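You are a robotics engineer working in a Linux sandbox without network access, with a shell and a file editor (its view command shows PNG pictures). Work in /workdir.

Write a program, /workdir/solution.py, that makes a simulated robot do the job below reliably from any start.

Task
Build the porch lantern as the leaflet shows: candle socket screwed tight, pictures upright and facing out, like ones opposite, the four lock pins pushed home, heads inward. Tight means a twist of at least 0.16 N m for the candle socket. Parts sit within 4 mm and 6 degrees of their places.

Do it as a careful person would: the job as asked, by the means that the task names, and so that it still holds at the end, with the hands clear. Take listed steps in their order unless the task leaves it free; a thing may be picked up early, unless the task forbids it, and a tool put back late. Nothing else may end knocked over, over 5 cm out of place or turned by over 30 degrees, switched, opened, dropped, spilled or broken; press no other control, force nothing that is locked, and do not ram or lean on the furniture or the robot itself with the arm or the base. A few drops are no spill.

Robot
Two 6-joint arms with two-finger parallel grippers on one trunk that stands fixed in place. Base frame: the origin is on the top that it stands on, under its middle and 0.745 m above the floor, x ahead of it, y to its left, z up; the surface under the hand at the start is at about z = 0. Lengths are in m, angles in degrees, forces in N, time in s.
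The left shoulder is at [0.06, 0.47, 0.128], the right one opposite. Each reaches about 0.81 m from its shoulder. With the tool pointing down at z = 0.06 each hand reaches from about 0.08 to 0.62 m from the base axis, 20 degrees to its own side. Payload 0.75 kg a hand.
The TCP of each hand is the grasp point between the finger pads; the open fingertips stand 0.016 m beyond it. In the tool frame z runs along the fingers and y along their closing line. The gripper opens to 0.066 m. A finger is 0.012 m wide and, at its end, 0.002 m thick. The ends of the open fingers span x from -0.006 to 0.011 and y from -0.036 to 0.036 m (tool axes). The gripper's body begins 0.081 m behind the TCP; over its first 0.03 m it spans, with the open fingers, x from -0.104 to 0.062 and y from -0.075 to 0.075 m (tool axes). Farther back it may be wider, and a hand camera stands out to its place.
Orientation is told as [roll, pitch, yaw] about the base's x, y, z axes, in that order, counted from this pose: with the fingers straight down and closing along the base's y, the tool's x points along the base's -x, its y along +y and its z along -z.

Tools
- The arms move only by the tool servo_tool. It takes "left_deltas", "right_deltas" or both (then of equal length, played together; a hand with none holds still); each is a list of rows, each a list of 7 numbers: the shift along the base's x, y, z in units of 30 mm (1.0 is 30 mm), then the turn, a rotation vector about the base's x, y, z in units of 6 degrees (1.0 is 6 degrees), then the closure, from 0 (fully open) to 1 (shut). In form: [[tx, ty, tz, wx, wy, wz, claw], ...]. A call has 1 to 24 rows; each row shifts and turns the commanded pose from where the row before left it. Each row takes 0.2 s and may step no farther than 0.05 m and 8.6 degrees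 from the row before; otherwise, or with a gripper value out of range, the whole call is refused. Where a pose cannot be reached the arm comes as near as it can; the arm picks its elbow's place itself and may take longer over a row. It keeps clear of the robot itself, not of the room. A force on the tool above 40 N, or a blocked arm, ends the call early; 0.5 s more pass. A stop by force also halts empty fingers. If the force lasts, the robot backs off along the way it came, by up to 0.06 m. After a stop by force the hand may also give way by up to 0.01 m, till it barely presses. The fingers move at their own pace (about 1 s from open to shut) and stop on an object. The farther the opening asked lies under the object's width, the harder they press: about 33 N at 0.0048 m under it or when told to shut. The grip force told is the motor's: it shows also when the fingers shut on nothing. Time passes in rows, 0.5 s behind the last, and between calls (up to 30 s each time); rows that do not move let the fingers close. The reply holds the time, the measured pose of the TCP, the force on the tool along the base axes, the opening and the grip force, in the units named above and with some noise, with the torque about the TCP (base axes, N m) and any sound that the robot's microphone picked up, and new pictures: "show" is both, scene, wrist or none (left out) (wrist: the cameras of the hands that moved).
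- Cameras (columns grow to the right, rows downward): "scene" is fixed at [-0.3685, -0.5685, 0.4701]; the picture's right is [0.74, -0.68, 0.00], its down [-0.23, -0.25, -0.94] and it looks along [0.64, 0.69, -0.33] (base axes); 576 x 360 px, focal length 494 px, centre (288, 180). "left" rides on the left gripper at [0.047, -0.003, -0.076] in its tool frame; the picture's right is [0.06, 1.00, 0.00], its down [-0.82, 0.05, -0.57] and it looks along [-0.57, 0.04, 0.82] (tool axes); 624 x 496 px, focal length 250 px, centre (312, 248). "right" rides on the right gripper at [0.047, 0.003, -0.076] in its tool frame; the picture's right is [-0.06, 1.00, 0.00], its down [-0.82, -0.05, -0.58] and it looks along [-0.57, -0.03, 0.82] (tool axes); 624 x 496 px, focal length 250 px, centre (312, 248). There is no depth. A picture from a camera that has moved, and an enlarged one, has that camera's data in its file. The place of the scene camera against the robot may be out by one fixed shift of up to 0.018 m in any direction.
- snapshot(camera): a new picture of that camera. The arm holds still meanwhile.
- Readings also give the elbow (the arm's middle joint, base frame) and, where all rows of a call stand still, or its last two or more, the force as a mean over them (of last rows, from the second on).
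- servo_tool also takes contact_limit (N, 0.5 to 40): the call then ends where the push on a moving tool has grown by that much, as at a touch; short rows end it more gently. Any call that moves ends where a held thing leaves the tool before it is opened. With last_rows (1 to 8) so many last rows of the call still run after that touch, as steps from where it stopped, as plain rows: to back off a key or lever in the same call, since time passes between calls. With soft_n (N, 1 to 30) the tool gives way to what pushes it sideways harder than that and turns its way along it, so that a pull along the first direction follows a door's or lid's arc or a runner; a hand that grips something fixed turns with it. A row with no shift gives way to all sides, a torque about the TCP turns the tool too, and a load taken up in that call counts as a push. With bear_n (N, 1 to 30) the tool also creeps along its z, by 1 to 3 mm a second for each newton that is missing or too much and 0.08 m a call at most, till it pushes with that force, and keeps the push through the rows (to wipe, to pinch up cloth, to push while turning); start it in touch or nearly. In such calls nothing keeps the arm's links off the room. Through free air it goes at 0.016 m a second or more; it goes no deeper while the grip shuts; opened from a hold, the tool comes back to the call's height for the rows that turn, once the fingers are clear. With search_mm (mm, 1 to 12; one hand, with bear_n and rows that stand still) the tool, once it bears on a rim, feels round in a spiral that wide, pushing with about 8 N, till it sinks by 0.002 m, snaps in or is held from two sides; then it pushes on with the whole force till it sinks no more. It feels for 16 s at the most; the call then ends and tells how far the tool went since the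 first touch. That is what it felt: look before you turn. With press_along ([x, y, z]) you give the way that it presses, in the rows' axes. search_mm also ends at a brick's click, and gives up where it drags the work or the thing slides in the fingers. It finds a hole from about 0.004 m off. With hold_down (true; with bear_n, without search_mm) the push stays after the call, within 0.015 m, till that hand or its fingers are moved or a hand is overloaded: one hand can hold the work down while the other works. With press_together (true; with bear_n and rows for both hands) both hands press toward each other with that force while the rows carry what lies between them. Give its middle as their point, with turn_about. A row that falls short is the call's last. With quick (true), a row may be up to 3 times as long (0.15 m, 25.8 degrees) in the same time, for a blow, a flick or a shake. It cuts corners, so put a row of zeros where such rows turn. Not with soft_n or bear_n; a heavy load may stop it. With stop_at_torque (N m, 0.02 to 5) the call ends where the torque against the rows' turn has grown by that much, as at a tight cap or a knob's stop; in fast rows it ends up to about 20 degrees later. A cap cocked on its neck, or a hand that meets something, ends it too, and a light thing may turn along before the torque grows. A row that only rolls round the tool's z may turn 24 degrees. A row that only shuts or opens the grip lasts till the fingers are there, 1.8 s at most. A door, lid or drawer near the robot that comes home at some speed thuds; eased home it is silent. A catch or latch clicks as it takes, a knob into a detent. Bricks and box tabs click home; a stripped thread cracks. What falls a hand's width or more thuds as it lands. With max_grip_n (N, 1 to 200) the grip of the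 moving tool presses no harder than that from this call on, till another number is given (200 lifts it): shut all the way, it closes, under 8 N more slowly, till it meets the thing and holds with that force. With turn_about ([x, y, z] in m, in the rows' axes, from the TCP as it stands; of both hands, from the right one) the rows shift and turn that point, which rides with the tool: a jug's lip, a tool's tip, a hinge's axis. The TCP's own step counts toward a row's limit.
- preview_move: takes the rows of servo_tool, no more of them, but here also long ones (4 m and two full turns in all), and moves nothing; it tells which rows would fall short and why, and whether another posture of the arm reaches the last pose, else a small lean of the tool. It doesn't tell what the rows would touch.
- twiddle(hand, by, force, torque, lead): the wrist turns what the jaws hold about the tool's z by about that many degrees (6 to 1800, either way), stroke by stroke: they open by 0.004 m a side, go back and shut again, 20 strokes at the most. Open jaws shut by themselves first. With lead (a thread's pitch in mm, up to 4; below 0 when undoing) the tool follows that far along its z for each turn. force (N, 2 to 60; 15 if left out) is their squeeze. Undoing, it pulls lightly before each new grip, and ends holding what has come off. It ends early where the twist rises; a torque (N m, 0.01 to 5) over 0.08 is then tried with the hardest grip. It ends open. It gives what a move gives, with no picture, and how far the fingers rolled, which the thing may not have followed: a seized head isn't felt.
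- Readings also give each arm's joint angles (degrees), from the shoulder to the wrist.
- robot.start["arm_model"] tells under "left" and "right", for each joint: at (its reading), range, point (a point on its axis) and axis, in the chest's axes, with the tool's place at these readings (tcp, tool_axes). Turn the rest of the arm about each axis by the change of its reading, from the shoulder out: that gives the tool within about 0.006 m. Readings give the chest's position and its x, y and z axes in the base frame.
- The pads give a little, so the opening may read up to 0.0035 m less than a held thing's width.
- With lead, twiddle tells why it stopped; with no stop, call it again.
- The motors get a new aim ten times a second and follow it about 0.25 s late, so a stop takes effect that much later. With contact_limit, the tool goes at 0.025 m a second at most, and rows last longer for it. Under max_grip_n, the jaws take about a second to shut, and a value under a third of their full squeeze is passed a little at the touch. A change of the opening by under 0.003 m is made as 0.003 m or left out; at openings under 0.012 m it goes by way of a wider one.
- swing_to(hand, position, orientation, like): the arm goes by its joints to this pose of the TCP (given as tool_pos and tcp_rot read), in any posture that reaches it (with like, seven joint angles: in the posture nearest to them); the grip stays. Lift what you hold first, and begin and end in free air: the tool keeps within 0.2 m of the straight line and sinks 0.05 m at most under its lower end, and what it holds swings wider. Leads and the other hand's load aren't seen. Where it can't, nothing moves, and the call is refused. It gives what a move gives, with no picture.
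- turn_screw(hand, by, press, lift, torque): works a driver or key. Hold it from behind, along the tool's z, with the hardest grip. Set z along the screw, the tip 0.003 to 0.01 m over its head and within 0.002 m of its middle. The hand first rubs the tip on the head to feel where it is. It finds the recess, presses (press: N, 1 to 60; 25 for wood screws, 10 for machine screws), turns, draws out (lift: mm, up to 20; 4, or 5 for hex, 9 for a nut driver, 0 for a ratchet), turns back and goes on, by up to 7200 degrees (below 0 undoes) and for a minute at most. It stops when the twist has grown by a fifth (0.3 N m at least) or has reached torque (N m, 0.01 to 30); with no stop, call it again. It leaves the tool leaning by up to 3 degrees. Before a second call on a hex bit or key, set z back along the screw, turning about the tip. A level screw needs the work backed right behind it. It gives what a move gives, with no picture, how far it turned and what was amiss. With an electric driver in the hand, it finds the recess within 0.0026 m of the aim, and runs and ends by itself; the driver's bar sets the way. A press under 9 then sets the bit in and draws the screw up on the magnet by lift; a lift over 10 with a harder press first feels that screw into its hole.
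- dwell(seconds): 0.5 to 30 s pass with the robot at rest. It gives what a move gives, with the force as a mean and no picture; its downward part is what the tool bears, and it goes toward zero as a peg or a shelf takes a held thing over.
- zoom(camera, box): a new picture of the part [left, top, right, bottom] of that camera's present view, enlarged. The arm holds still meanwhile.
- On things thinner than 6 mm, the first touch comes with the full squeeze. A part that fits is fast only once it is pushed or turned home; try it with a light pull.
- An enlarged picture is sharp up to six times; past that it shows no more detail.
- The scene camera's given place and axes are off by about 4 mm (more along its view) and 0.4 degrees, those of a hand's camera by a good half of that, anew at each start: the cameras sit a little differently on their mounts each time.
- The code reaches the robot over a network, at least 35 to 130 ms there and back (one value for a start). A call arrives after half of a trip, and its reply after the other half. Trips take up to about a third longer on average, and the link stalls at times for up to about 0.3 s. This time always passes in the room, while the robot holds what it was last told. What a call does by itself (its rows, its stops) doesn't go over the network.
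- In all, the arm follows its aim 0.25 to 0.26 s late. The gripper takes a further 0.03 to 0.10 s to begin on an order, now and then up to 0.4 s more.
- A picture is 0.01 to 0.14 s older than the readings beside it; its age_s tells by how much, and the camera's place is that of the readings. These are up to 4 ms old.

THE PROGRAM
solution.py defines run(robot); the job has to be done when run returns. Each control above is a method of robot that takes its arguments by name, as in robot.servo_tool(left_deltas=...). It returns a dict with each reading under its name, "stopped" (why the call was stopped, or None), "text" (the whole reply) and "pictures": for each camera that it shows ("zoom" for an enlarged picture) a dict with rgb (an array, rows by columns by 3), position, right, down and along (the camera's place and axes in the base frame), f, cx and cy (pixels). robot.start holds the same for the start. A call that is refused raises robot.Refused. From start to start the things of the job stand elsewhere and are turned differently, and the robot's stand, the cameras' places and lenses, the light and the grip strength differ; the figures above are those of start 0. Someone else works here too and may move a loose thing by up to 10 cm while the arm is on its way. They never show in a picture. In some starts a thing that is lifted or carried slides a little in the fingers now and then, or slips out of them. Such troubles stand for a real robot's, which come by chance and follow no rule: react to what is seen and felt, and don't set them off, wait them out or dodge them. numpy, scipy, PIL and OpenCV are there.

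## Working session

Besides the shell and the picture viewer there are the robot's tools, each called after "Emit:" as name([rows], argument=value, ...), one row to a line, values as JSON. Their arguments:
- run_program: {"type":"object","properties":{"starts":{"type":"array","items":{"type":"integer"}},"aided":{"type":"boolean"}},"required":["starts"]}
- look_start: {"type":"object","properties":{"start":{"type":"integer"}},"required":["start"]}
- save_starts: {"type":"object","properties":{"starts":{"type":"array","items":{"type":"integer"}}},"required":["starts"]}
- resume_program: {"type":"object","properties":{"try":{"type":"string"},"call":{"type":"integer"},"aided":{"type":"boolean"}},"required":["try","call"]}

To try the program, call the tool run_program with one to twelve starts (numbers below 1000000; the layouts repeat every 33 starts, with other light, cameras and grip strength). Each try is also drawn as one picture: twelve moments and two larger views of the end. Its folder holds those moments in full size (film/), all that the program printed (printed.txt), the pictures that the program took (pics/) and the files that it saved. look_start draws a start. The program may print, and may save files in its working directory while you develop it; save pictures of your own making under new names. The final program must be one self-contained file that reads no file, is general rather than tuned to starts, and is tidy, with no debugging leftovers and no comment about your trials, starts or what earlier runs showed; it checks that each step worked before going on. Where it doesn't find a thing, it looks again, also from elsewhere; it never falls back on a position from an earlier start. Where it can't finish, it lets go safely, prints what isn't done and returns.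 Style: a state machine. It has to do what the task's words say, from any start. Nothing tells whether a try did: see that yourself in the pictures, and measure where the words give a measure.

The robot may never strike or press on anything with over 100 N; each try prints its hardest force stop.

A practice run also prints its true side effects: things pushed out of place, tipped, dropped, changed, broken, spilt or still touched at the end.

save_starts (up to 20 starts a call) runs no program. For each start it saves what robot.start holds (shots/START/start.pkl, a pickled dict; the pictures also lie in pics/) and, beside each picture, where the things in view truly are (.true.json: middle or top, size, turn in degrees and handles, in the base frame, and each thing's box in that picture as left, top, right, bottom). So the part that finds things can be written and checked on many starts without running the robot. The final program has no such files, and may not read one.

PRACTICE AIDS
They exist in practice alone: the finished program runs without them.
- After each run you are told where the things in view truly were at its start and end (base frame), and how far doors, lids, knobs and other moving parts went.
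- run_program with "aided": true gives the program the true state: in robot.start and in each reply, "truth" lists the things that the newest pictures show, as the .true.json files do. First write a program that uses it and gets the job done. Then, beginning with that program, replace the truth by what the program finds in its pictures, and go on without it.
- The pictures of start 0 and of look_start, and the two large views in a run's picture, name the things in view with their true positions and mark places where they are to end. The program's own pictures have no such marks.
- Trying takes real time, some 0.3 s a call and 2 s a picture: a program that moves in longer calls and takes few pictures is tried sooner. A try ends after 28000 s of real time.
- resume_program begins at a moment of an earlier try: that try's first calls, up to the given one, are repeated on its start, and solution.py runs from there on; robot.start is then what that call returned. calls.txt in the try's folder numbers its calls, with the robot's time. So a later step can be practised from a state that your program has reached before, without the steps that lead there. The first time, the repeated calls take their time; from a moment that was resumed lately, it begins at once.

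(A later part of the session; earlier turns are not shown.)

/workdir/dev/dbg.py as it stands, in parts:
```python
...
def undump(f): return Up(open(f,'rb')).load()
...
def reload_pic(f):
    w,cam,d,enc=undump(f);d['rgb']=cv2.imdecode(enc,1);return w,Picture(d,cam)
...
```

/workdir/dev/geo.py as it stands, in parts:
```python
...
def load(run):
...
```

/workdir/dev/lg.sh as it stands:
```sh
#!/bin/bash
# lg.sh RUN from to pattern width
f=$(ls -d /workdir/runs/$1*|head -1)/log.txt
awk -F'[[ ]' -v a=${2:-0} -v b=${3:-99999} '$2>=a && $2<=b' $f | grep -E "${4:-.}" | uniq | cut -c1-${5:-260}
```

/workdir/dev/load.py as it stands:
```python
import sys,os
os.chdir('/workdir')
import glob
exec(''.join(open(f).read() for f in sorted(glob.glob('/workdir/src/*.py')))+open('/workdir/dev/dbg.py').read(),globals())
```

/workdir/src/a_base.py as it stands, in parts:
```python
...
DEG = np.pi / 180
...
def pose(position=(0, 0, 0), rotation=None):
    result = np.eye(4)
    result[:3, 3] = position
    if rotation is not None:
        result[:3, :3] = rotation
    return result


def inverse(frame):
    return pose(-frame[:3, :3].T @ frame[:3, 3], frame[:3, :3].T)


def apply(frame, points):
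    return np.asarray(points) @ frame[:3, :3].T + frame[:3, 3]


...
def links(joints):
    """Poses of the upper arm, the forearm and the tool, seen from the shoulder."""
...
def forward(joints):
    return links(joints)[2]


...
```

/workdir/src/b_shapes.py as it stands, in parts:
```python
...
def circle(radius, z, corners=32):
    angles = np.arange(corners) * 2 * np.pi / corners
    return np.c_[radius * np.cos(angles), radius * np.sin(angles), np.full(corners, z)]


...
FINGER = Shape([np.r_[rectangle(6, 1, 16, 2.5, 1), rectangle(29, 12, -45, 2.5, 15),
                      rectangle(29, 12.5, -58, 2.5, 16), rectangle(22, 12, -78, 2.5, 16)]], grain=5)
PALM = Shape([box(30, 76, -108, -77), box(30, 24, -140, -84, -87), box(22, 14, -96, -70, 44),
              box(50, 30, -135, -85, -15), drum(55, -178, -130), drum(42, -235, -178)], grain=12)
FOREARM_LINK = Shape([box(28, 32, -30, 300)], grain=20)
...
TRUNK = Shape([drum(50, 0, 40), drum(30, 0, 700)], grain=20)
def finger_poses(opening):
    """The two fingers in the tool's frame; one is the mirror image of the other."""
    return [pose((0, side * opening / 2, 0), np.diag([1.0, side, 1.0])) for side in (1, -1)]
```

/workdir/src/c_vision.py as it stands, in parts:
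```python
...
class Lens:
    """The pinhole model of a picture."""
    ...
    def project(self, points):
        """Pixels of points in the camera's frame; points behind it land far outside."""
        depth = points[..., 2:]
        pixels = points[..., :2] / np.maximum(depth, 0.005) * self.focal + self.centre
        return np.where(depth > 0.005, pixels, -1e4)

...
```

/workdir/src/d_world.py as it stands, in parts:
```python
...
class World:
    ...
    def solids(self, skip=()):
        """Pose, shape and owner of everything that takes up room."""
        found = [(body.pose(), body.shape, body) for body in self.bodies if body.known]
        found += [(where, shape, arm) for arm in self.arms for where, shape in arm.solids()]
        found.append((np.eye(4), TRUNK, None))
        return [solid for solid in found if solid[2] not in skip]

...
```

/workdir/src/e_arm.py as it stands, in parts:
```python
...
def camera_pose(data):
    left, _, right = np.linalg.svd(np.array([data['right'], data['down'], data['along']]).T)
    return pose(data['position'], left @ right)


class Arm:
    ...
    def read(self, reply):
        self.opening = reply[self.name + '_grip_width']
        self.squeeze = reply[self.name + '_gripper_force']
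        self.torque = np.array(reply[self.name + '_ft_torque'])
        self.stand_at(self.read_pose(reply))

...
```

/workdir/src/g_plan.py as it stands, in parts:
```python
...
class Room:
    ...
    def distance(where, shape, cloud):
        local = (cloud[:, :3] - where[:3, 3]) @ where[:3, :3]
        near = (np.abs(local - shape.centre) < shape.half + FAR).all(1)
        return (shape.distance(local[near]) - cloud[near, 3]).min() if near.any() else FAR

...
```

Emit:
run_program(starts=[2,4,6,9,13,19,21,25])

```text
start 2: the program ran to its end; ended at 38 s after 35 calls; force stops 0; side effects: none; picture: runs/034_start2/film.png
truly, at the start (base frame, m): lantern base middle [0.434, 0.019, 0.021], turned -98.0 degrees; battery candle middle [0.535, -0.224, 0.037], turned 20.0 degrees; grooved post middle [0.385, 0.298, 0.105], turned -98.0 degrees; lock pin middle [0.203, 0.435, 0.008], turned -24.0 degrees; grooved post middle [0.45, 0.289, 0.105], turned -8.0 degrees; lock pin middle [0.5, 0.15, 0.008], turned -167.0 degrees; grooved post middle [0.376, 0.234, 0.105], turned -98.0 degrees; lock pin middle [0.235, 0.032, 0.008], turned -23.0 degrees; grooved post middle [0.44, 0.224, 0.105], turned -8.0 degrees; lock pin middle [0.12, -0.023, 0.008], turned -45.0 degrees; maple panel middle [0.312, -0.184, 0.078], turned -83.0 degrees; pine panel middle [0.348, -0.179, 0.078], turned -83.0 degrees; maple panel middle [0.443, -0.167, 0.078], turned -83.0 degrees; pine panel middle [0.392, -0.173, 0.078], turned -83.0 degrees; lantern frame middle [0.341, 0.436, 0.022], turned 11.0 degrees; candle socket middle [0.277, 0.156, 0.015], turned -42.0 degrees
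truly, at the end (base frame, m): lantern base middle [0.434, 0.019, 0.021], turned -98.0 degrees; battery candle middle [0.535, -0.224, 0.037], turned 20.0 degrees; grooved post middle [0.385, 0.298, 0.105], turned -98.0 degrees; lock pin middle [0.203, 0.435, 0.008], turned -24.0 degrees; grooved post middle [0.45, 0.289, 0.105], turned -8.0 degrees; lock pin middle [0.5, 0.15, 0.008], turned -167.0 degrees; grooved post middle [0.376, 0.234, 0.105], turned -98.0 degrees; lock pin middle [0.235, 0.032, 0.008], turned -23.0 degrees; grooved post middle [0.44, 0.224, 0.105], turned -8.0 degrees; lock pin middle [0.12, -0.023, 0.008], turned -45.0 degrees; maple panel middle [0.312, -0.184, 0.078], turned -83.0 degrees; pine panel middle [0.348, -0.179, 0.078], turned -83.0 degrees; maple panel middle [0.443, -0.167, 0.078], turned -83.0 degrees; pine panel middle [0.392, -0.173, 0.078], turned -83.0 degrees; lantern frame middle [0.341, 0.436, 0.022], turned 11.0 degrees; candle socket middle [0.277, 0.156, 0.015], turned -42.0 degrees
calibrate: the right arm cannot follow a straight line there
calibrate: the right arm cannot follow a straight line there
calibrate: the right arm cannot follow a straight line there
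calibrate: the right arm cannot follow a straight line there
calibrate: the right arm cannot follow a straight line there
calibrate: the right arm cannot follow a straight line there
calibrate: the right arm cannot follow a straight line there
calibrate: the right arm cannot follow a straight line there
Not in place: socket, candle, post, post, post, post, panel, panel, panel, panel, frame, pin, pin, pin, pin
[35 38s] END None real 48 cpu 1

start 4: the program ran to its end; ended at 2430 s after 1657 calls; force stops 0; side effects: none; picture: runs/034_start4/film.png
truly, at the start (base frame, m): lantern base middle [0.315, 0.049, 0.021], turned 171.0 degrees; battery candle middle [0.077, -0.077, 0.037], turned -147.0 degrees; grooved post middle [0.41, 0.33, 0.105], turned -94.0 degrees; lock pin middle [0.184, 0.527, 0.008], turned 65.0 degrees; grooved post middle [0.475, 0.325, 0.105], turned -4.0 degrees; lock pin middle [0.274, 0.472, 0.008], turned -35.0 degrees; grooved post middle [0.405, 0.265, 0.105], turned -94.0 degrees; lock pin middle [0.467, 0.174, 0.008], turned -157.0 degrees; grooved post middle [0.47, 0.26, 0.105], turned -4.0 degrees; lock pin middle [0.157, 0.155, 0.008], turned 87.0 degrees; maple panel middle [0.413, -0.183, 0.078], turned -94.0 degrees; pine panel middle [0.45, -0.186, 0.078], turned -94.0 degrees; maple panel middle [0.545, -0.193, 0.078], turned -94.0 degrees; pine panel middle [0.494, -0.189, 0.078], turned -94.0 degrees; lantern frame middle [0.506, 0.476, 0.022], turned 2.0 degrees; candle socket middle [0.452, 0.059, 0.015], turned -25.0 degrees
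truly, at the end (base frame, m): lantern base middle [0.315, 0.048, 0.021], turned 171.0 degrees; battery candle middle [0.316, 0.049, 0.087], turned 176.0 degrees; grooved post middle [0.247, -0.002, 0.108], turned -9.0 degrees; lock pin middle [0.265, 0.117, 0.194], turned -98.0 degrees; grooved post middle [0.384, 0.099, 0.108], turned 171.0 degrees; lock pin middle [0.247, -0.001, 0.194], turned -8.0 degrees; grooved post middle [0.365, -0.02, 0.108], turned 81.0 degrees; lock pin middle [0.382, 0.099, 0.194], turned 171.0 degrees; grooved post middle [0.265, 0.117, 0.108], turned -98.0 degrees; lock pin middle [0.365, -0.019, 0.194], turned 81.0 degrees; maple panel middle [0.324, 0.108, 0.104], turned 171.0 degrees; pine panel middle [0.255, 0.057, 0.104], turned -99.0 degrees; maple panel middle [0.306, -0.011, 0.104], turned -9.0 degrees; pine panel middle [0.375, 0.04, 0.104], turned 81.0 degrees; lantern frame middle [0.315, 0.049, 0.196], turned -9.0 degrees; candle socket middle [0.315, 0.048, 0.049], turned -52.0 degrees
insert: the socket did not go in
align: the right arm was stopped on its way: out of reach
The lantern is built.
[1657 2430s] END None real 4270 cpu 235

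start 6: the program ran to its end; ended at 1248 s after 844 calls; force stops 0; side effects: none; picture: runs/034_start6/film.png
truly, at the start (base frame, m): lantern base middle [0.338, 0.174, 0.021], turned 97.0 degrees; battery candle middle [0.299, 0.046, 0.037], turned -84.0 degrees; grooved post middle [0.329, 0.383, 0.105], turned -92.0 degrees; lock pin middle [0.206, 0.318, 0.008], turned 70.0 degrees; grooved post middle [0.394, 0.381, 0.105], turned -2.0 degrees; lock pin middle [0.155, 0.147, 0.008], turned 109.0 degrees; grooved post middle [0.328, 0.318, 0.105], turned -92.0 degrees; lock pin middle [0.503, 0.379, 0.008], turned -178.0 degrees; grooved post middle [0.393, 0.316, 0.105], turned -2.0 degrees; lock pin middle [0.149, 0.26, 0.008], turned -61.0 degrees; maple panel middle [0.332, -0.111, 0.078], turned -62.0 degrees; pine panel middle [0.365, -0.094, 0.078], turned -62.0 degrees; maple panel middle [0.449, -0.049, 0.078], turned -62.0 degrees; pine panel middle [0.404, -0.073, 0.078], turned -62.0 degrees; lantern frame middle [0.471, 0.515, 0.022], turned 173.0 degrees; candle socket middle [0.531, -0.065, 0.015], turned -4.0 degrees
truly, at the end (base frame, m): lantern base middle [0.338, 0.174, 0.021], turned 96.0 degrees; battery candle middle [0.287, 0.22, 0.051], turned 144.0 degrees; grooved post middle [0.404, 0.12, 0.108], turned 96.0 degrees; lock pin middle [0.206, 0.318, 0.008], turned 70.0 degrees; grooved post middle [0.391, 0.24, 0.108], turned -174.0 degrees; lock pin middle [0.152, 0.144, 0.008], turned 129.0 degrees; grooved post middle [0.284, 0.108, 0.108], turned 7.0 degrees; lock pin middle [0.503, 0.379, 0.008], turned -178.0 degrees; grooved post middle [0.256, 0.323, 0.025], turned 96.0 degrees; lock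 pin middle [0.115, 0.28, 0.008], turned -76.0 degrees; maple panel middle [0.332, -0.111, 0.078], turned -62.0 degrees; pine panel middle [0.365, -0.094, 0.078], turned -62.0 degrees; maple panel middle [0.172, 0.234, 0.02], turned 133.0 degrees; pine panel middle [0.404, -0.073, 0.078], turned -62.0 degrees; lantern frame middle [0.471, 0.515, 0.022], turned 173.0 degrees; candle socket middle [0.338, 0.174, 0.049], turned 2.0 degrees
carry: the right arm was stopped on its way: out of reach
align: swing_to was refused: it found no way there; nothing moved
recover: swing_to was refused: it found no way there; nothing moved
recover: swing_to was refused: it found no way there; nothing moved
recover: swing_to was refused: it found no way there; nothing moved
recover: swing_to was refused: it found no way there; nothing moved
recover: swing_to was refused: it found no way there; nothing moved
recover: swing_to was refused: it found no way there; nothing moved
recover: swing_to was refused: it found no way there; nothing moved
Not in place: panel, panel, panel, panel, frame, pin, pin, pin, pin
[844 1248s] END None real 2100 cpu 115

start 9: the program ran to its end; ended at 2558 s after 1837 calls; force stops 1, the hardest at 40 N; side effects: none; picture: runs/034_start9/film.png
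truly, at the start (base frame, m): lantern base middle [0.376, 0.126, 0.021], turned -164.0 degrees; battery candle middle [0.079, 0.105, 0.037], turned 56.0 degrees; grooved post middle [0.355, 0.439, 0.105], turned -89.0 degrees; lock pin middle [0.211, 0.399, 0.008], turned -168.0 degrees; grooved post middle [0.42, 0.44, 0.105], turned 1.0 degrees; lock pin middle [0.196, 0.198, 0.008], turned 17.0 degrees; grooved post middle [0.356, 0.374, 0.105], turned -89.0 degrees; lock pin middle [0.399, 0.292, 0.008], turned -150.0 degrees; grooved post middle [0.421, 0.375, 0.105], turned 1.0 degrees; lock pin middle [0.517, 0.146, 0.008], turned -37.0 degrees; maple panel middle [0.394, -0.101, 0.078], turned -70.0 degrees; pine panel middle [0.429, -0.089, 0.078], turned -70.0 degrees; maple panel middle [0.519, -0.057, 0.078], turned -70.0 degrees; pine panel middle [0.47, -0.074, 0.078], turned -70.0 degrees; lantern frame middle [0.28, 0.585, 0.022], turned 25.0 degrees; candle socket middle [0.301, 0.304, 0.015], turned -56.0 degrees
truly, at the end (base frame, m): lantern base middle [0.376, 0.126, 0.021], turned -164.0 degrees; battery candle middle [0.376, 0.126, 0.087], turned 166.0 degrees; grooved post middle [0.45, 0.085, 0.108], turned 106.0 degrees; lock pin middle [0.301, 0.168, 0.194], turned -74.0 degrees; grooved post middle [0.417, 0.201, 0.108], turned -164.0 degrees; lock pin middle [0.335, 0.052, 0.194], turned 16.0 degrees; grooved post middle [0.335, 0.052, 0.108], turned 16.0 degrees; lock pin middle [0.416, 0.201, 0.194], turned -164.0 degrees; grooved post middle [0.302, 0.167, 0.108], turned -74.0 degrees; lock pin middle [0.45, 0.086, 0.194], turned 106.0 degrees; maple panel middle [0.359, 0.184, 0.104], turned -164.0 degrees; pine panel middle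 [0.318, 0.109, 0.104], turned -74.0 degrees; maple panel middle [0.392, 0.068, 0.104], turned 16.0 degrees; pine panel middle [0.434, 0.143, 0.104], turned 106.0 degrees; lantern frame middle [0.375, 0.127, 0.196], turned -164.0 degrees; candle socket middle [0.376, 0.126, 0.049], turned 128.0 degrees
approach: the post does not stand as planned
study_panels: the pictures on the panels were not made out
carry: no free way for the left arm
verify: the panel stands 5 mm out
verify: the panel stands 3 mm out
verify: the panel stands 5 mm out
verify: the panel stands 3 mm out
grasp: the right arm was stopped on its way: out of reach
insert: the pin did not go in
The lantern is built.
[1837 2558s] END None real 4665 cpu 256

start 13: the program ran to its end; ended at 39 s after 36 calls; force stops 0; side effects: none; picture: runs/034_start13/film.png
truly, at the start (base frame, m): lantern base middle [0.251, 0.022, 0.021], turned 110.0 degrees; battery candle middle [0.203, -0.164, 0.037], turned 7.0 degrees; grooved post middle [0.27, 0.271, 0.105], turned -54.0 degrees; lock pin middle [0.313, 0.382, 0.008], turned 156.0 degrees; grooved post middle [0.322, 0.309, 0.105], turned 36.0 degrees; lock pin middle [0.396, 0.082, 0.008], turned -121.0 degrees; grooved post middle [0.308, 0.218, 0.105], turned -54.0 degrees; lock pin middle [0.095, 0.271, 0.008], turned -169.0 degrees; grooved post middle [0.361, 0.257, 0.105], turned 36.0 degrees; lock pin middle [0.448, 0.07, 0.008], turned 112.0 degrees; maple panel middle [0.299, -0.238, 0.078], turned -64.0 degrees; pine panel middle [0.332, -0.221, 0.078], turned -64.0 degrees; maple panel middle [0.417, -0.179, 0.078], turned -64.0 degrees; pine panel middle [0.371, -0.202, 0.078], turned -64.0 degrees; lantern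 frame middle [0.535, 0.34, 0.022], turned -124.0 degrees; candle socket middle [0.401, -0.051, 0.015], turned 8.0 degrees
truly, at the end (base frame, m): lantern base middle [0.251, 0.022, 0.021], turned 110.0 degrees; battery candle middle [0.203, -0.164, 0.037], turned 7.0 degrees; grooved post middle [0.27, 0.271, 0.105], turned -54.0 degrees; lock pin middle [0.313, 0.382, 0.008], turned 156.0 degrees; grooved post middle [0.322, 0.309, 0.105], turned 36.0 degrees; lock pin middle [0.396, 0.082, 0.008], turned -121.0 degrees; grooved post middle [0.308, 0.218, 0.105], turned -54.0 degrees; lock pin middle [0.095, 0.271, 0.008], turned -169.0 degrees; grooved post middle [0.361, 0.257, 0.105], turned 36.0 degrees; lock pin middle [0.448, 0.07, 0.008], turned 112.0 degrees; maple panel middle [0.299, -0.238, 0.078], turned -64.0 degrees; pine panel middle [0.332, -0.221, 0.078], turned -64.0 degrees; maple panel middle [0.417, -0.179, 0.078], turned -64.0 degrees; pine panel middle [0.371, -0.202, 0.078], turned -64.0 degrees; lantern frame middle [0.535, 0.34, 0.022], turned -124.0 degrees; candle socket middle [0.401, -0.051, 0.015], turned 8.0 degrees
calibrate: the right arm cannot follow a straight line there
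calibrate: the right arm cannot follow a straight line there
calibrate: the right arm cannot follow a straight line there
calibrate: the right arm cannot follow a straight line there
calibrate: the right arm cannot follow a straight line there
calibrate: the right arm cannot follow a straight line there
calibrate: the right arm cannot follow a straight line there
calibrate: the right arm cannot follow a straight line there
Not in place: socket, candle, post, post, post, post, panel, panel, panel, panel, frame, pin, pin, pin, pin
[36 39s] END None real 49 cpu 1

start 19: the program ran to its end; ended at 2249 s after 1569 calls; force stops 0; side effects: none; picture: runs/034_start19/film.png
truly, at the start (base frame, m): lantern base middle [0.423, 0.223, 0.021], turned -117.0 degrees; battery candle middle [0.127, 0.23, 0.037], turned -175.0 degrees; grooved post middle [0.376, 0.449, 0.105], turned -89.0 degrees; lock pin middle [0.168, 0.574, 0.008], turned 41.0 degrees; grooved post middle [0.441, 0.45, 0.105], turned 1.0 degrees; lock pin middle [0.294, 0.653, 0.008], turned 6.0 degrees; grooved post middle [0.377, 0.384, 0.105], turned -89.0 degrees; lock pin middle [0.157, 0.33, 0.008], turned 57.0 degrees; grooved post middle [0.442, 0.385, 0.105], turned 1.0 degrees; lock pin middle [0.246, 0.524, 0.008], turned -126.0 degrees; maple panel middle [0.341, -0.002, 0.078], turned -76.0 degrees; pine panel middle [0.377, 0.007, 0.078], turned -76.0 degrees; maple panel middle [0.469, 0.03, 0.078], turned -76.0 degrees; pine panel middle [0.419, 0.017, 0.078], turned -76.0 degrees; lantern frame middle [0.489, 0.603, 0.022], turned 166.0 degrees; candle socket middle [0.478, -0.132, 0.015], turned 15.0 degrees
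truly, at the end (base frame, m): lantern base middle [0.424, 0.223, 0.021], turned -117.0 degrees; battery candle middle [0.424, 0.223, 0.087], turned -142.0 degrees; grooved post middle [0.45, 0.143, 0.108], turned 63.0 degrees; lock pin middle [0.168, 0.574, 0.008], turned 41.0 degrees; grooved post middle [0.343, 0.197, 0.108], turned -27.0 degrees; lock pin middle [0.451, 0.144, 0.194], turned 62.0 degrees; grooved post middle [0.504, 0.25, 0.108], turned 153.0 degrees; lock pin middle [0.157, 0.33, 0.008], turned 57.0 degrees; grooved post middle [0.397, 0.304, 0.108], turned -117.0 degrees; lock pin middle [0.503, 0.25, 0.194], turned 152.0 degrees; maple panel middle [0.37, 0.25, 0.104], turned -117.0 degrees; pine panel middle [0.396, 0.169, 0.104], turned -27.0 degrees; maple panel middle [0.478, 0.197, 0.104], turned 64.0 degrees; pine panel middle [0.45, 0.277, 0.104], turned 153.0 degrees; lantern frame middle [0.424, 0.223, 0.196], turned 63.0 degrees; candle socket middle [0.424, 0.223, 0.049], turned 86.0 degrees
survey: the candle was not found
verify: the panel stands 6 mm out
solution.py:161: RuntimeWarning: invalid value encountered in arccos
  bend, waist = np.arccos(np.minimum(cosine, 1)), np.arctan2(y, x)
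pinch: the pin did not go home
approach: the pin is not where it was
approach: the pin is not where it was
approach: the pin is not where it was
approach: the pin is not where it was
approach: the pin is not where it was
approach: the pin is not where it was
approach: the pin is not where it was
Not in place: pin, pin, pin
[1569 2249s] END None real 3804 cpu 203

start 21: the program ran to its end; ended at 37 s after 35 calls; force stops 0; side effects: none; picture: runs/034_start21/film.png
truly, at the start (base frame, m): lantern base middle [0.411, 0.044, 0.021], turned -139.0 degrees; battery candle middle [0.51, -0.108, 0.037], turned 14.0 degrees; grooved post middle [0.247, 0.31, 0.105], turned -108.0 degrees; grooved post middle [0.309, 0.29, 0.105], turned -18.0 degrees; lock pin middle [0.44, 0.226, 0.008], turned 36.0 degrees; grooved post middle [0.227, 0.248, 0.105], turned -108.0 degrees; lock pin middle [0.156, 0.187, 0.008], turned 87.0 degrees; grooved post middle [0.289, 0.228, 0.105], turned -18.0 degrees; lock pin middle [0.19, -0.078, 0.008], turned 29.0 degrees; maple panel middle [0.304, -0.181, 0.078], turned -76.0 degrees; pine panel middle [0.34, -0.172, 0.078], turned -76.0 degrees; maple panel middle [0.432, -0.15, 0.078], turned -76.0 degrees; pine panel middle [0.382, -0.162, 0.078], turned -76.0 degrees; lantern frame middle [0.302, 0.437, 0.022], turned -1.0 degrees; candle socket middle [0.166, 0.076, 0.015], turned -52.0 degrees; panel holder middle [0.364, -0.166, 0.013], turned -76.0 degrees
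truly, at the end (base frame, m): lantern base middle [0.411, 0.044, 0.021], turned -139.0 degrees; battery candle middle [0.51, -0.108, 0.037], turned 14.0 degrees; grooved post middle [0.247, 0.31, 0.105], turned -108.0 degrees; grooved post middle [0.309, 0.29, 0.105], turned -18.0 degrees; lock pin middle [0.44, 0.226, 0.008], turned 36.0 degrees; grooved post middle [0.227, 0.248, 0.105], turned -108.0 degrees; lock pin middle [0.156, 0.187, 0.008], turned 87.0 degrees; grooved post middle [0.289, 0.228, 0.105], turned -18.0 degrees; lock pin middle [0.19, -0.078, 0.008], turned 29.0 degrees; maple panel middle [0.304, -0.181, 0.078], turned -76.0 degrees; pine panel middle [0.34, -0.172, 0.078], turned -76.0 degrees; maple panel middle [0.432, -0.15, 0.078], turned -76.0 degrees; pine panel middle [0.382, -0.162, 0.078], turned -76.0 degrees; lantern frame middle [0.302, 0.437, 0.022], turned -1.0 degrees; candle socket middle [0.166, 0.076, 0.015], turned -52.0 degrees; post holder middle [0.268, 0.269, 0.016], turned -108.0 degrees
calibrate: the right arm cannot follow a straight line there
calibrate: the right arm cannot follow a straight line there
calibrate: the right arm cannot follow a straight line there
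calibrate: the right arm cannot follow a straight line there
calibrate: the right arm cannot follow a straight line there
calibrate: the right arm cannot follow a straight line there
calibrate: the right arm cannot follow a straight line there
calibrate: the right arm cannot follow a straight line there
Not in place: socket, candle, post, post, post, post, panel, panel, panel, panel, frame, pin, pin, pin, pin
[35 36s] END None real 41 cpu 1

start 25: the program ran to its end; ended at 37 s after 35 calls; force stops 0; side effects: none; picture: runs/034_start25/film.png
truly, at the start (base frame, m): lantern base middle [0.199, 0.129, 0.021], turned 40.0 degrees; battery candle middle [0.159, -0.079, 0.037], turned 178.0 degrees; grooved post middle [0.261, 0.374, 0.105], turned -74.0 degrees; lock pin middle [0.26, 0.508, 0.008], turned 85.0 degrees; grooved post middle [0.324, 0.392, 0.105], turned 16.0 degrees; lock pin middle [0.371, 0.251, 0.008], turned -12.0 degrees; grooved post middle [0.279, 0.312, 0.105], turned -74.0 degrees; lock pin middle [0.063, 0.285, 0.008], turned 7.0 degrees; grooved post middle [0.341, 0.329, 0.105], turned 16.0 degrees; lock pin middle [0.467, 0.138, 0.008], turned -105.0 degrees; maple panel middle [0.296, -0.158, 0.078], turned -59.0 degrees; pine panel middle [0.328, -0.139, 0.078], turned -59.0 degrees; maple panel middle [0.41, -0.09, 0.078], turned -59.0 degrees; pine panel middle [0.366, -0.117, 0.078], turned -59.0 degrees; lantern frame middle [0.462, 0.542, 0.022], turned 37.0 degrees; candle socket middle [0.503, -0.166, 0.015], turned 180.0 degrees
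truly, at the end (base frame, m): lantern base middle [0.199, 0.129, 0.021], turned 40.0 degrees; battery candle middle [0.159, -0.079, 0.037], turned 178.0 degrees; grooved post middle [0.261, 0.374, 0.105], turned -74.0 degrees; lock pin middle [0.26, 0.508, 0.008], turned 85.0 degrees; grooved post middle [0.324, 0.392, 0.105], turned 16.0 degrees; lock pin middle [0.371, 0.251, 0.008], turned -12.0 degrees; grooved post middle [0.279, 0.312, 0.105], turned -74.0 degrees; lock pin middle [0.063, 0.285, 0.008], turned 7.0 degrees; grooved post middle [0.341, 0.329, 0.105], turned 16.0 degrees; lock pin middle [0.467, 0.138, 0.008], turned -105.0 degrees; maple panel middle [0.296, -0.158, 0.078], turned -59.0 degrees; pine panel middle [0.328, -0.139, 0.078], turned -59.0 degrees; maple panel middle [0.41, -0.09, 0.078], turned -59.0 degrees; pine panel middle [0.366, -0.117, 0.078], turned -59.0 degrees; lantern frame middle [0.462, 0.542, 0.022], turned 37.0 degrees; candle socket middle [0.503, -0.166, 0.015], turned 180.0 degrees
calibrate: the right arm cannot follow a straight line there
calibrate: the right arm cannot follow a straight line there
calibrate: the right arm cannot follow a straight line there
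calibrate: the right arm cannot follow a straight line there
calibrate: the right arm cannot follow a straight line there
calibrate: the right arm cannot follow a straight line there
calibrate: the right arm cannot follow a straight line there
calibrate: the right arm cannot follow a straight line there
Not in place: socket, candle, post, post, post, post, panel, panel, panel, panel, frame, pin, pin, pin, pin
[35 36s] END None real 43 cpu 1
```

```bash
cd /workdir; sort -k2 -n -r /tmp/mon.txt | head -2; dev/lg.sh 034_start6 740 800 "==|FAILED|STOPPED|MOVE|PLAN| mv|\['|grip" 420 | tail -32
```

```text
[742 p118 1140s] == carry real 1874 cpu 110
[744 p118 1146s]  mv l 21  at [286.5 168.9 361.8] miss [ 0.8  0.6 -1.9] [-0.2  0.   0.3] F [7.0, -6.3, 6.5] Mz -0.04 w 3.8 eq [0.2, -0.2, 0.7, -0.1, -0.6, 0.1] sag [-0.1, 0.5, 0.8, 0.2, -0.1, -0.2]
[744 p118 1146s] == align real 1883 cpu 110
[752 p123 1159s]  mv r 38  at [152.4 118.6 270.3] miss [ 0.3 -1.6 -1. ] [-0.4  0.5 -0.1] F [4.0, -17.8, -4.3] Mz 0.28 w 50.5 eq [-0.1, -0.3, 0.4, 0.6, 0.1, -0.2] sag [-0.1, 0.3, 0.7, 0.4, 0.2, -0.1]
[758 p126 1167s] FAILED align swing_to was refused: it found no way there; nothing moved
[758 p126 1167s] == recover real 1929 cpu 115
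[761 p126 1169s] FAILED recover swing_to was refused: it found no way there; nothing moved
[761 p126 1169s] == recover real 1933 cpu 115
[764 p126 1171s] FAILED recover swing_to was refused: it found no way there; nothing moved
[764 p126 1171s] == recover real 1936 cpu 115
[767 p126 1173s] FAILED recover swing_to was refused: it found no way there; nothing moved
[767 p126 1173s] == recover real 1940 cpu 115
[770 p126 1175s] FAILED recover swing_to was refused: it found no way there; nothing moved
[770 p126 1175s] == recover real 1944 cpu 115
[773 p126 1177s] FAILED recover swing_to was refused: it found no way there; nothing moved
[773 p126 1177s] == recover real 1948 cpu 115
[776 p126 1179s] FAILED recover swing_to was refused: it found no way there; nothing moved
[776 p126 1179s] == recover real 1951 cpu 115
[779 p126 1180s] FAILED recover swing_to was refused: it found no way there; nothing moved
[779 p126 1180s] == give_up real 1955 cpu 115sort: cannot read: /tmp/mon.txt: No such file or directory
```

```bash
cd /workdir; for s in 4 6 9 19; do grep -hE "\['|STOPPED" runs/034_start$s/log.txt | cut -c1-330 | head -9; echo; done
```

```text
[331 p65 615s] STOPPED servo_tool stopped in row 14 (left hand): the torque grew by the amount asked; the commanded pose is now the measured one
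[381 p66 673s] STOPPED servo_tool stopped in row 3 (left hand): the torque grew by the amount asked; the commanded pose is now the measured one

[327 p63 563s] STOPPED servo_tool stopped in row 24 (left hand): the torque grew by the amount asked; the commanded pose is now the measured one

[247 p54 420s] STOPPED servo_tool stopped in row 10 (left hand): the torque grew by the amount asked; the commanded pose is now the measured one
[1659 p274 2304s] STOPPED servo_tool stopped in row 2 (left hand): the force on the tool passed its limit at 40 N (the readings are from after the stop); the commanded pose is now the measured one
[1659 p274 2304s] ['stops so far: 1, the hardest at 40 N']
[1660 p274 2305s] ['stops so far: 1, the hardest at 40 N']
[1661 p274 2306s] ['stops so far: 1, the hardest at 40 N']
[1662 p274 2307s] ['stops so far: 1, the hardest at 40 N']
[1663 p274 2308s] ['stops so far: 1, the hardest at 40 N']
[1664 p274 2309s] ['stops so far: 1, the hardest at 40 N']
[1665 p274 2310s] ['stops so far: 1, the hardest at 40 N']

[399 p87 704s] STOPPED servo_tool stopped in row 22 (left hand): the torque grew by the amount asked; the commanded pose is now the measured one
```

```bash
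cd /workdir; dev/lg.sh 034_start6 700 760 "==|FAILED|STOPPED|MOVE|PLAN| mv|grip" 250 | head -24; sed -n '750,760p' runs/034_start6/calls.txt | cut -c1-300; cat > /tmp/t.py <<'EOF'
exec(open('/workdir/dev/load.py').read())
job,_,_=undump('runs/034_start6/s0758_recover.pkl')
for a in job.world.arms: print(a.name,a.joints/DEG,a.sag/DEG,a.linkage.offsets/DEG,a.pose()[:3,3], (a.nominal@forward(a.joints))[:3,3])
l,r=job.world.arms
for A,B in((l,r),(r,l)):
    print([[round(float(s.distance(apply(inverse(w)@w2,s2.skin)).min()*1e3)) for w,s in A.solids()] for w2,s2 in B.solids()])
print([round(float(s.distance(apply(inverse(w),TRUNK.skin)).min()*1e3)) for w,s in r.solids()])
EOF
python /tmp/t.py
```

```text
[701 p111 1076s]  mv r 12  at [ 373.5 -141.1  213.6] miss [ 0.8 -0.9 -0.2] [-0.3  0.1 -0.2] F [9.9, 8.4, 3.1] Mz 0.04 w 50.5 eq [-0.1, 0.1, -0.2, -0.2, 0.2, 0.3] sag [-0.0, 1.2, 0.4, -0.1, 0.1, 0.0]
[704 p112 1081s]  mv r 12  at [ 383.3 -156.1  242.4] miss [-0.9 -0.5  3.7] [ 0.1 -0.5 -0.2] F [-11.2, -8.0, -5.1] Mz -0.14 w 50.5 eq [0.0, -0.6, 0.1, -0.1, -0.1, 0.2] sag [-0.0, 0.9, 0.5, -0.2, 0.1, 0.1]
[708 p113 1093s]  mv r 23  at [ 297.4 -122.2  201.1] miss [-1.3  1.  -2. ] [-0.   0.6  0.3] F [4.7, 10.9, 2.4] Mz -0.11 w 50.5 eq [-0.0, 0.2, -0.0, 0.6, -0.1, -0.4] sag [-0.0, 1.0, 0.5, 0.1, 0.0, -0.1]
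[709 p114 1093s] PLAN 1.1 frame left grip13 lean0 [-2.  0. 19.] -> [345. 172. 174.] short0 0s
[709 p114 1093s] == choose real 1791 cpu 102
[709 p114 1093s] PLAN 2.4 panel3 left grip25 lean40 [ -5.   0. 141.] -> [285. 164.  34.] short32 6s
[709 p114 1093s] == approach real 1797 cpu 108
[709 p114 1093s] MOVE panel3 left grip25 lean40 [ -5.   0. 141.] -> [285. 164.  34.] short32
[711 p114 1106s]  mv r 21  at [ 265.4 -373.   355.7] miss [-5.6 -2.5  4.4] [ 0.2 -0.9 -0.1] F [3.6, 2.5, 6.2] Mz -0.04 w 50.5 eq [0.3, -1.3, -0.0, -0.4, 0.4, 0.3] sag [0.1, 0.7, 0.5, -0.1, 0.2, 0.1]
[712 p114 1106s]  mv r 1  at [ 269.9 -371.1  353.7] miss [-1.1 -0.5  2.4] [ 0.4 -0.6  0. ] F [-2.4, -1.8, 0.1] Mz 0.03 w 50.5 eq [-0.3, -0.5, -0.0, 0.3, -0.2, -0.2] sag [-0.0, 0.5, 0.5, 0.1, 0.1, 0.0]
[713 p114 1108s]  grip l 19.0 -> 19.4 0.0 shift [0.2 0.3 0. ]
[716 p114 1115s]  mv l 25  at [437.5  -2.8 200. ] miss [-0.2  0.3 -2.5] [ 0.2  0.1 -0.1] F [-7.8, 9.1, -1.3] Mz -0.06 w 19.4 eq [0.0, 0.1, 0.2, -0.0, -0.0, 0.1] sag [-0.2, 0.5, 0.6, 0.2, 0.0, -0.2]
[719 p115 1118s]  mv l 4  at [449.6 -29.1 166.2] miss [ 0.5  0.8 -2.1] [0.3 0.2 0. ] F [-8.9, 10.7, -1.2] Mz -0.07 w 19.4 eq [0.1, 0.2, -0.1, 0.1, 0.3, -0.0] sag [-0.1, 0.6, 0.5, 0.2, 0.2, -0.2]
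[720 p116 1118s] == grasp real 1833 cpu 109
[728 p116 1127s]  grip l 0.0 -> 3.8 27.1 shift [-0.9 -0.7  0.4]
[742 p118 1140s] == carry real 1874 cpu 110
[744 p118 1146s]  mv l 21  at [286.5 168.9 361.8] miss [ 0.8  0.6 -1.9] [-0.2  0.   0.3] F [7.0, -6.3, 6.5] Mz -0.04 w 3.8 eq [0.2, -0.2, 0.7, -0.1, -0.6, 0.1] sag [-0.1, 0.5, 0.8, 0.2, -0.1, -0.2]
[744 p118 1146s] == align real 1883 cpu 110
[752 p123 1159s]  mv r 38  at [152.4 118.6 270.3] miss [ 0.3 -1.6 -1. ] [-0.4  0.5 -0.1] F [4.0, -17.8, -4.3] Mz 0.28 w 50.5 eq [-0.1, -0.3, 0.4, 0.6, 0.1, -0.2] sag [-0.1, 0.3, 0.7, 0.4, 0.2, -0.1]
[758 p126 1167s] FAILED align swing_to was refused: it found no way there; nothing moved
[758 p126 1167s] == recover real 1929 cpu 115
750 1150.1 s swing_to
751 1155.6 s servo_tool
752 1159.2 s servo_tool
753 1159.2 s zoom
754 1160.0 s zoom
755 1160.5 s zoom
756 1165.8 s swing_to
757 1167.0 s servo_tool
758 1167.8 s swing_to
759 1168.8 s servo_tool
760 1169.7 s swing_to
left [-41.11 -13.77  87.92 -21.7   78.21  45.36] [-0.06  0.52  0.82  0.16 -0.14 -0.21] [ 1.29  0.46 -0.62 -4.43 -2.41 -3.66] [0.29 0.17 0.36] [0.29 0.18 0.35]
right [101.08  38.75  48.32 -71.23  83.01  63.75] [-0.05  0.3   0.66  0.38  0.16 -0.1 ] [-0.65  0.62  0.22  2.29 -1.44 -0.59] [0.14 0.12 0.27] [0.14 0.12 0.28]
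[[147, 157, 126, 188, 191], [128, 148, 145, 198, 250], [194, 168, 119, 194, 189], [294, 289, 224, 325, 317], [288, 344, 305, 484, 476]]
[[142, 142, 179, 309, 301], [139, 139, 148, 278, 271], [175, 175, 105, 233, 293], [227, 235, 148, 235, 385], [211, 279, 191, 335, 445]]
[68, 59, -14, -21, 121]
```

```bash
cd /workdir; dev/lg.sh 034_start6 779 900 "==|FAILED|STOPPED| mv|grip|adv" 200 | head -12; for s in 4 6 9; do grep -B3 -h "out of reach" runs/034_start$s/log.txt | grep -v "stops so far" | grep -E " mv |FAILED" | cut -c1-260; done
```

```text
[779 p126 1180s] FAILED recover swing_to was refused: it found no way there; nothing moved
[779 p126 1180s] == give_up real 1955 cpu 115
[834 p126 1235s]  adv l left -1.4 (lat|left|F) 1.0|266.2|6 2.8|257.1|9 1.2|254.2|7 1.9|249.4|8 1.0|245.0|8 2.3|238.9|6 1.9|233.6|7 0.8|228.3|6 0.6|223.8|5 1.3|218.6|5 0.4|213.0|6 0.6|209.5|5 0.3|206.2
[835 p126 1237s]  grip l 19.0 -> 19.0 0.0 shift [-0.5 -0.7 -0.1]
[841 p126 1243s]  adv l left -0.6 (lat|left|F) 2.0|24.2|7 3.0|19.1|6 2.6|14.2|6 1.3|7.4|7 0.8|1.3|7 0.9|-0.6|6 rot [-0.2 -0.1 -0.3] w 19.0
[841 p126 1243s] == finish real 2092 cpu 115
[843 p126 1248s]  mv l 15  at [266.  365.5 359.5] miss [0.5 0.6 4.7] [-0.1 -0.8  0.4] F [1.7, -0.2, -5.0] Mz -0.08 w 19.0 eq [-0.3, -0.1, -0.6, 0.6, -0.1, -0.5] sag [-0.2, 0.5, 0.5, 0.5, -0.2, -0.5]
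[1398 p236 2061s]  mv r 5  at [153.2   5.4 263.5] miss [-0.7 -5.1  4.3] [4.3 3.1 0.1] F [1.7, -5.6, -1.2] Mz 0.06 w 18.9 eq [-0.1, -3.0, 2.0, 3.0, -1.9, 3.5] sag [-0.1, 0.9, 0.3, 0.2, 0.1, -0.2]
[1398 p236 2061s] FAILED align the right arm was stopped on its way: out of reach
[147 p48 281s]  mv r 51  at [129.8  -4.1  55.2] miss [13.8  2.7  9.5] [ 0.9 -0.6 -2.4] F [1.4, -7.9, 0.6] Mz 0.22 w 40.7 eq [-1.2, -0.5, -1.0, 2.1, 1.3, -1.8] sag [0.2, 0.5, 0.7, -0.2, -0.1, -0.1]
[147 p48 281s] FAILED carry the right arm was stopped on its way: out of reach
[1276 p204 1809s]  mv r 42  at [ 77.4  25.6 278.2] miss [-193.2  402.8  -70.2] [ 15.4 -27.5  20.9] F [-0.7, 2.4, 0.2] Mz 0.2 w 18.7 eq [82.9, 49.5, -14.0, -66.6, -19.0, 85.0] sag [-0.0, 0.8, 0.5, 0.1, -0.1, 0.1]
[1276 p204 1809s] FAILED grasp the right arm was stopped on its way: out of reach
```

View /workdir/runs/034_start4/film.png

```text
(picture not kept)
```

```bash
cd /workdir; cat > /tmp/t.py <<'EOF'
exec(open('/workdir/dev/load.py').read())
def ax(a,q,op=.02):
    o=[]
    for w,s in [(a.nominal@links(q)[2]@f,FINGER) for f in finger_poses(op)]+[(a.nominal@links(q)[2],PALM),(a.nominal@links(q)[1],FOREARM_LINK)]:
        p=apply(w,s.skin);d=np.hypot(p[:,0],p[:,1]);o.append((round(d.min()*1e3),round(p[d.argmin(),2]*1e3)))
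    return o
import glob
for s,n in((4,1398),(6,147),(9,1276),(6,758)):
    job,_,_=undump(glob.glob(f'runs/034_start{s}/s{n:04d}_recover.pkl')[0]);a=job.right;print(s,n,ax(a,a.joints,a.opening))
for s in(4,6,9,19):
    M=np.loadtxt(f'runs/034_start{s}/moves.txt');r=[]
    for m in M:
        a=job.left if m[0]>0 else job.right;o=ax(a,m[9:15]);r.append((min(o),int(np.argmin([x[0] for x in o]))))
    print(s,sorted(set(r))[:6])
EOF
python /tmp/t.py; grep -n "pinch" runs/034_start19/log.txt | head; 
```

```text
4 1398 [(69, 266), (68, 274), (2, 268), (5, 349)]
6 147 [(57, 101), (129, 85), (29, 152), (110, 207)]
9 1276 [(2, 266), (38, 318), (3, 367), (87, 385)]
6 758 [(118, 270), (92, 296), (12, 325), (3, 345)]
4 [((1, 372), 3), ((1, 374), 3), ((18, 378), 3), ((18, 380), 2), ((25, 281), 2), ((25, 287), 2)]
6 [((6, 357), 2), ((7, 311), 3), ((10, 236), 2), ((15, 405), 2), ((16, 193), 2), ((16, 406), 2)]
9 [((1, 212), 2), ((1, 283), 3), ((1, 405), 2), ((1, 419), 2), ((2, 320), 2), ((4, 307), 2)]
19 [((7, 302), 3), ((9, 303), 3), ((22, 269), 2), ((22, 422), 2), ((24, 425), 2), ((24, 433), 2)]
957:[1420 p234 2037s] == pinch real 3509 cpu 183
1015:[1498 p247 2142s] == pinch real 3656 cpu 191
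1021:[1513 p247 2162s] FAILED pinch the pin did not go home
```

```bash
cd /workdir; cat > /tmp/t.py <<'EOF'
exec(open('/workdir/dev/load.py').read())
import glob
ims=[]
for s,n in((4,1398),(6,147),(9,1276),(6,758)):
    job,_,_=undump(glob.glob(f'runs/034_start{s}/s{n:04d}_recover.pkl')[0]);a=job.right;l=job.left
    print(s,n,a.joints/DEG,'left',l.joints/DEG,min(float(sh.distance(apply(inverse(w)@w2,s2.skin)).min()*1e3) for w,sh in a.solids() for w2,s2 in l.solids()))
d=job.link.robot
w,p=reload_pic('runs/034_start6/w123.pkl')
st=pickle.load(open('shots/6/start.pkl','rb'))['pictures']['scene'];im=np.ascontiguousarray(st['rgb'][:,:,::-1]);im=cv2.resize(im,None,fx=2,fy=2)
L=Lens(st)
for u in L.project(apply(inverse(camera_pose(st)),TRUNK.skin)): cv2.circle(im,(int(u[0]*2),int(u[1]*2)),1,(0,255,0))
cv2.imwrite('dev/a.png',im)
EOF
python /tmp/t.py; sed -n 1015,1030p runs/034_start19/log.txt | cut -c1-330
```

```text
4 1398 [101.01  29.84  63.86 -65.68  99.91  78.49] left [-60.1   28.03  53.82  -9.27  86.46  37.17] 56.452426765160816
6 147 [ 92.73  14.64 121.35 -92.87  26.35 115.57] left [-24.23 -42.89 108.45  -0.59  79.85   0.66] 264.20706463229385
9 1276 [107.89   7.48  93.99 -66.59  60.95  85.02] left [ -68.52    1.43   86.6     5.81   96.85 -114.6 ] 74.8597762609244
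6 758 [101.08  38.75  48.32 -71.23  83.01  63.75] left [-41.11 -13.77  87.92 -21.7   78.21  45.36] 104.89540918946733
[1498 p247 2142s] == pinch real 3656 cpu 191
[1504 p247 2148s]  adv l left 0.0 (lat|left|F) 1.0|16.3|5 0.3|13.3|6 0.2|9.4|6 0.1|5.9|5 0.3|3.0|5 0.1|0.0|6 rot [ 0.2  0.2 -0.3] w 56.7
[1505 p247 2150s]  grip l 45.1 -> 44.7 0.1 shift [-0.4  0.2 -0.1]
[1507 p247 2155s]  grip l 0.0 -> 0.0 25.4 shift [ 1.  -0.1  2.6]
[1508 p247 2157s]  grip l 14.0 -> 14.1 0.0 shift [ 0.1 -0.1 -0.1]
[1513 p247 2162s]  adv l left 0.4 (lat|left|F) 1.3|21.2|7 0.2|15.0|7 0.0|9.2|7 0.5|3.2|8 0.4|0.4|9 rot [0.1 0.3 0.2] w 14.1
[1513 p247 2162s] FAILED pinch the pin did not go home
[1513 p247 2162s] == recover real 3686 cpu 191
[1515 p247 2163s] == choose real 3688 cpu 191
[1515 p247 2163s] == approach real 3688 cpu 192
[1515 p247 2163s] MOVE pin0 left grip lean0 [ 8.  2. 24.] -> [509. 248. 186.] short0
[1516 p247 2166s]  grip l 56.9 -> 57.3 0.1 shift [-0.  -0.   0.3]
[1519 p247 2176s]  mv l 14  at [501.9 254.8 281. ] miss [0.9 1.1 0.2] [ 0.  -0.1  0.1] F [11.1, -5.9, 7.2] Mz 0.0 w 57.3 eq [0.1, 0.1, -0.2, 0.0, 0.1, 0.1] sag [-0.0, 1.1, 0.4, 0.1, -0.1, 0.1]
[1520 p248 2176s] o248 left z3.2 pin0 83 0.28 s2.3 BAD 1.2|pin0 82 0.28 s1.0 BAD 1.4|frame 237 0.73 s1.6 0.8|post0 47 0.88 s1.1 0.2|postholder 50 0.66 s1.1 0.6|postholder 50 0.78 s0.5 0.8
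[1521 p249 2176s] o249 left z1.8 pin0 46 0.01 s1.0 BAD 0.2|pin0 45 0.28 s1.7 BAD 1.9|frame 253 0.78 s1.7 0.2|post0 28 0.74 s1.0 0.2|post1 51 0.81 s1.7 0.4|postholder 32 0.84 s1.0 0.1|candle 20 0.85 s2.8 0.6|socket 51 0.48 s1.0 BAD 0.2
[1521 p249 2176s] FAILED approach the pin is not where it was
```

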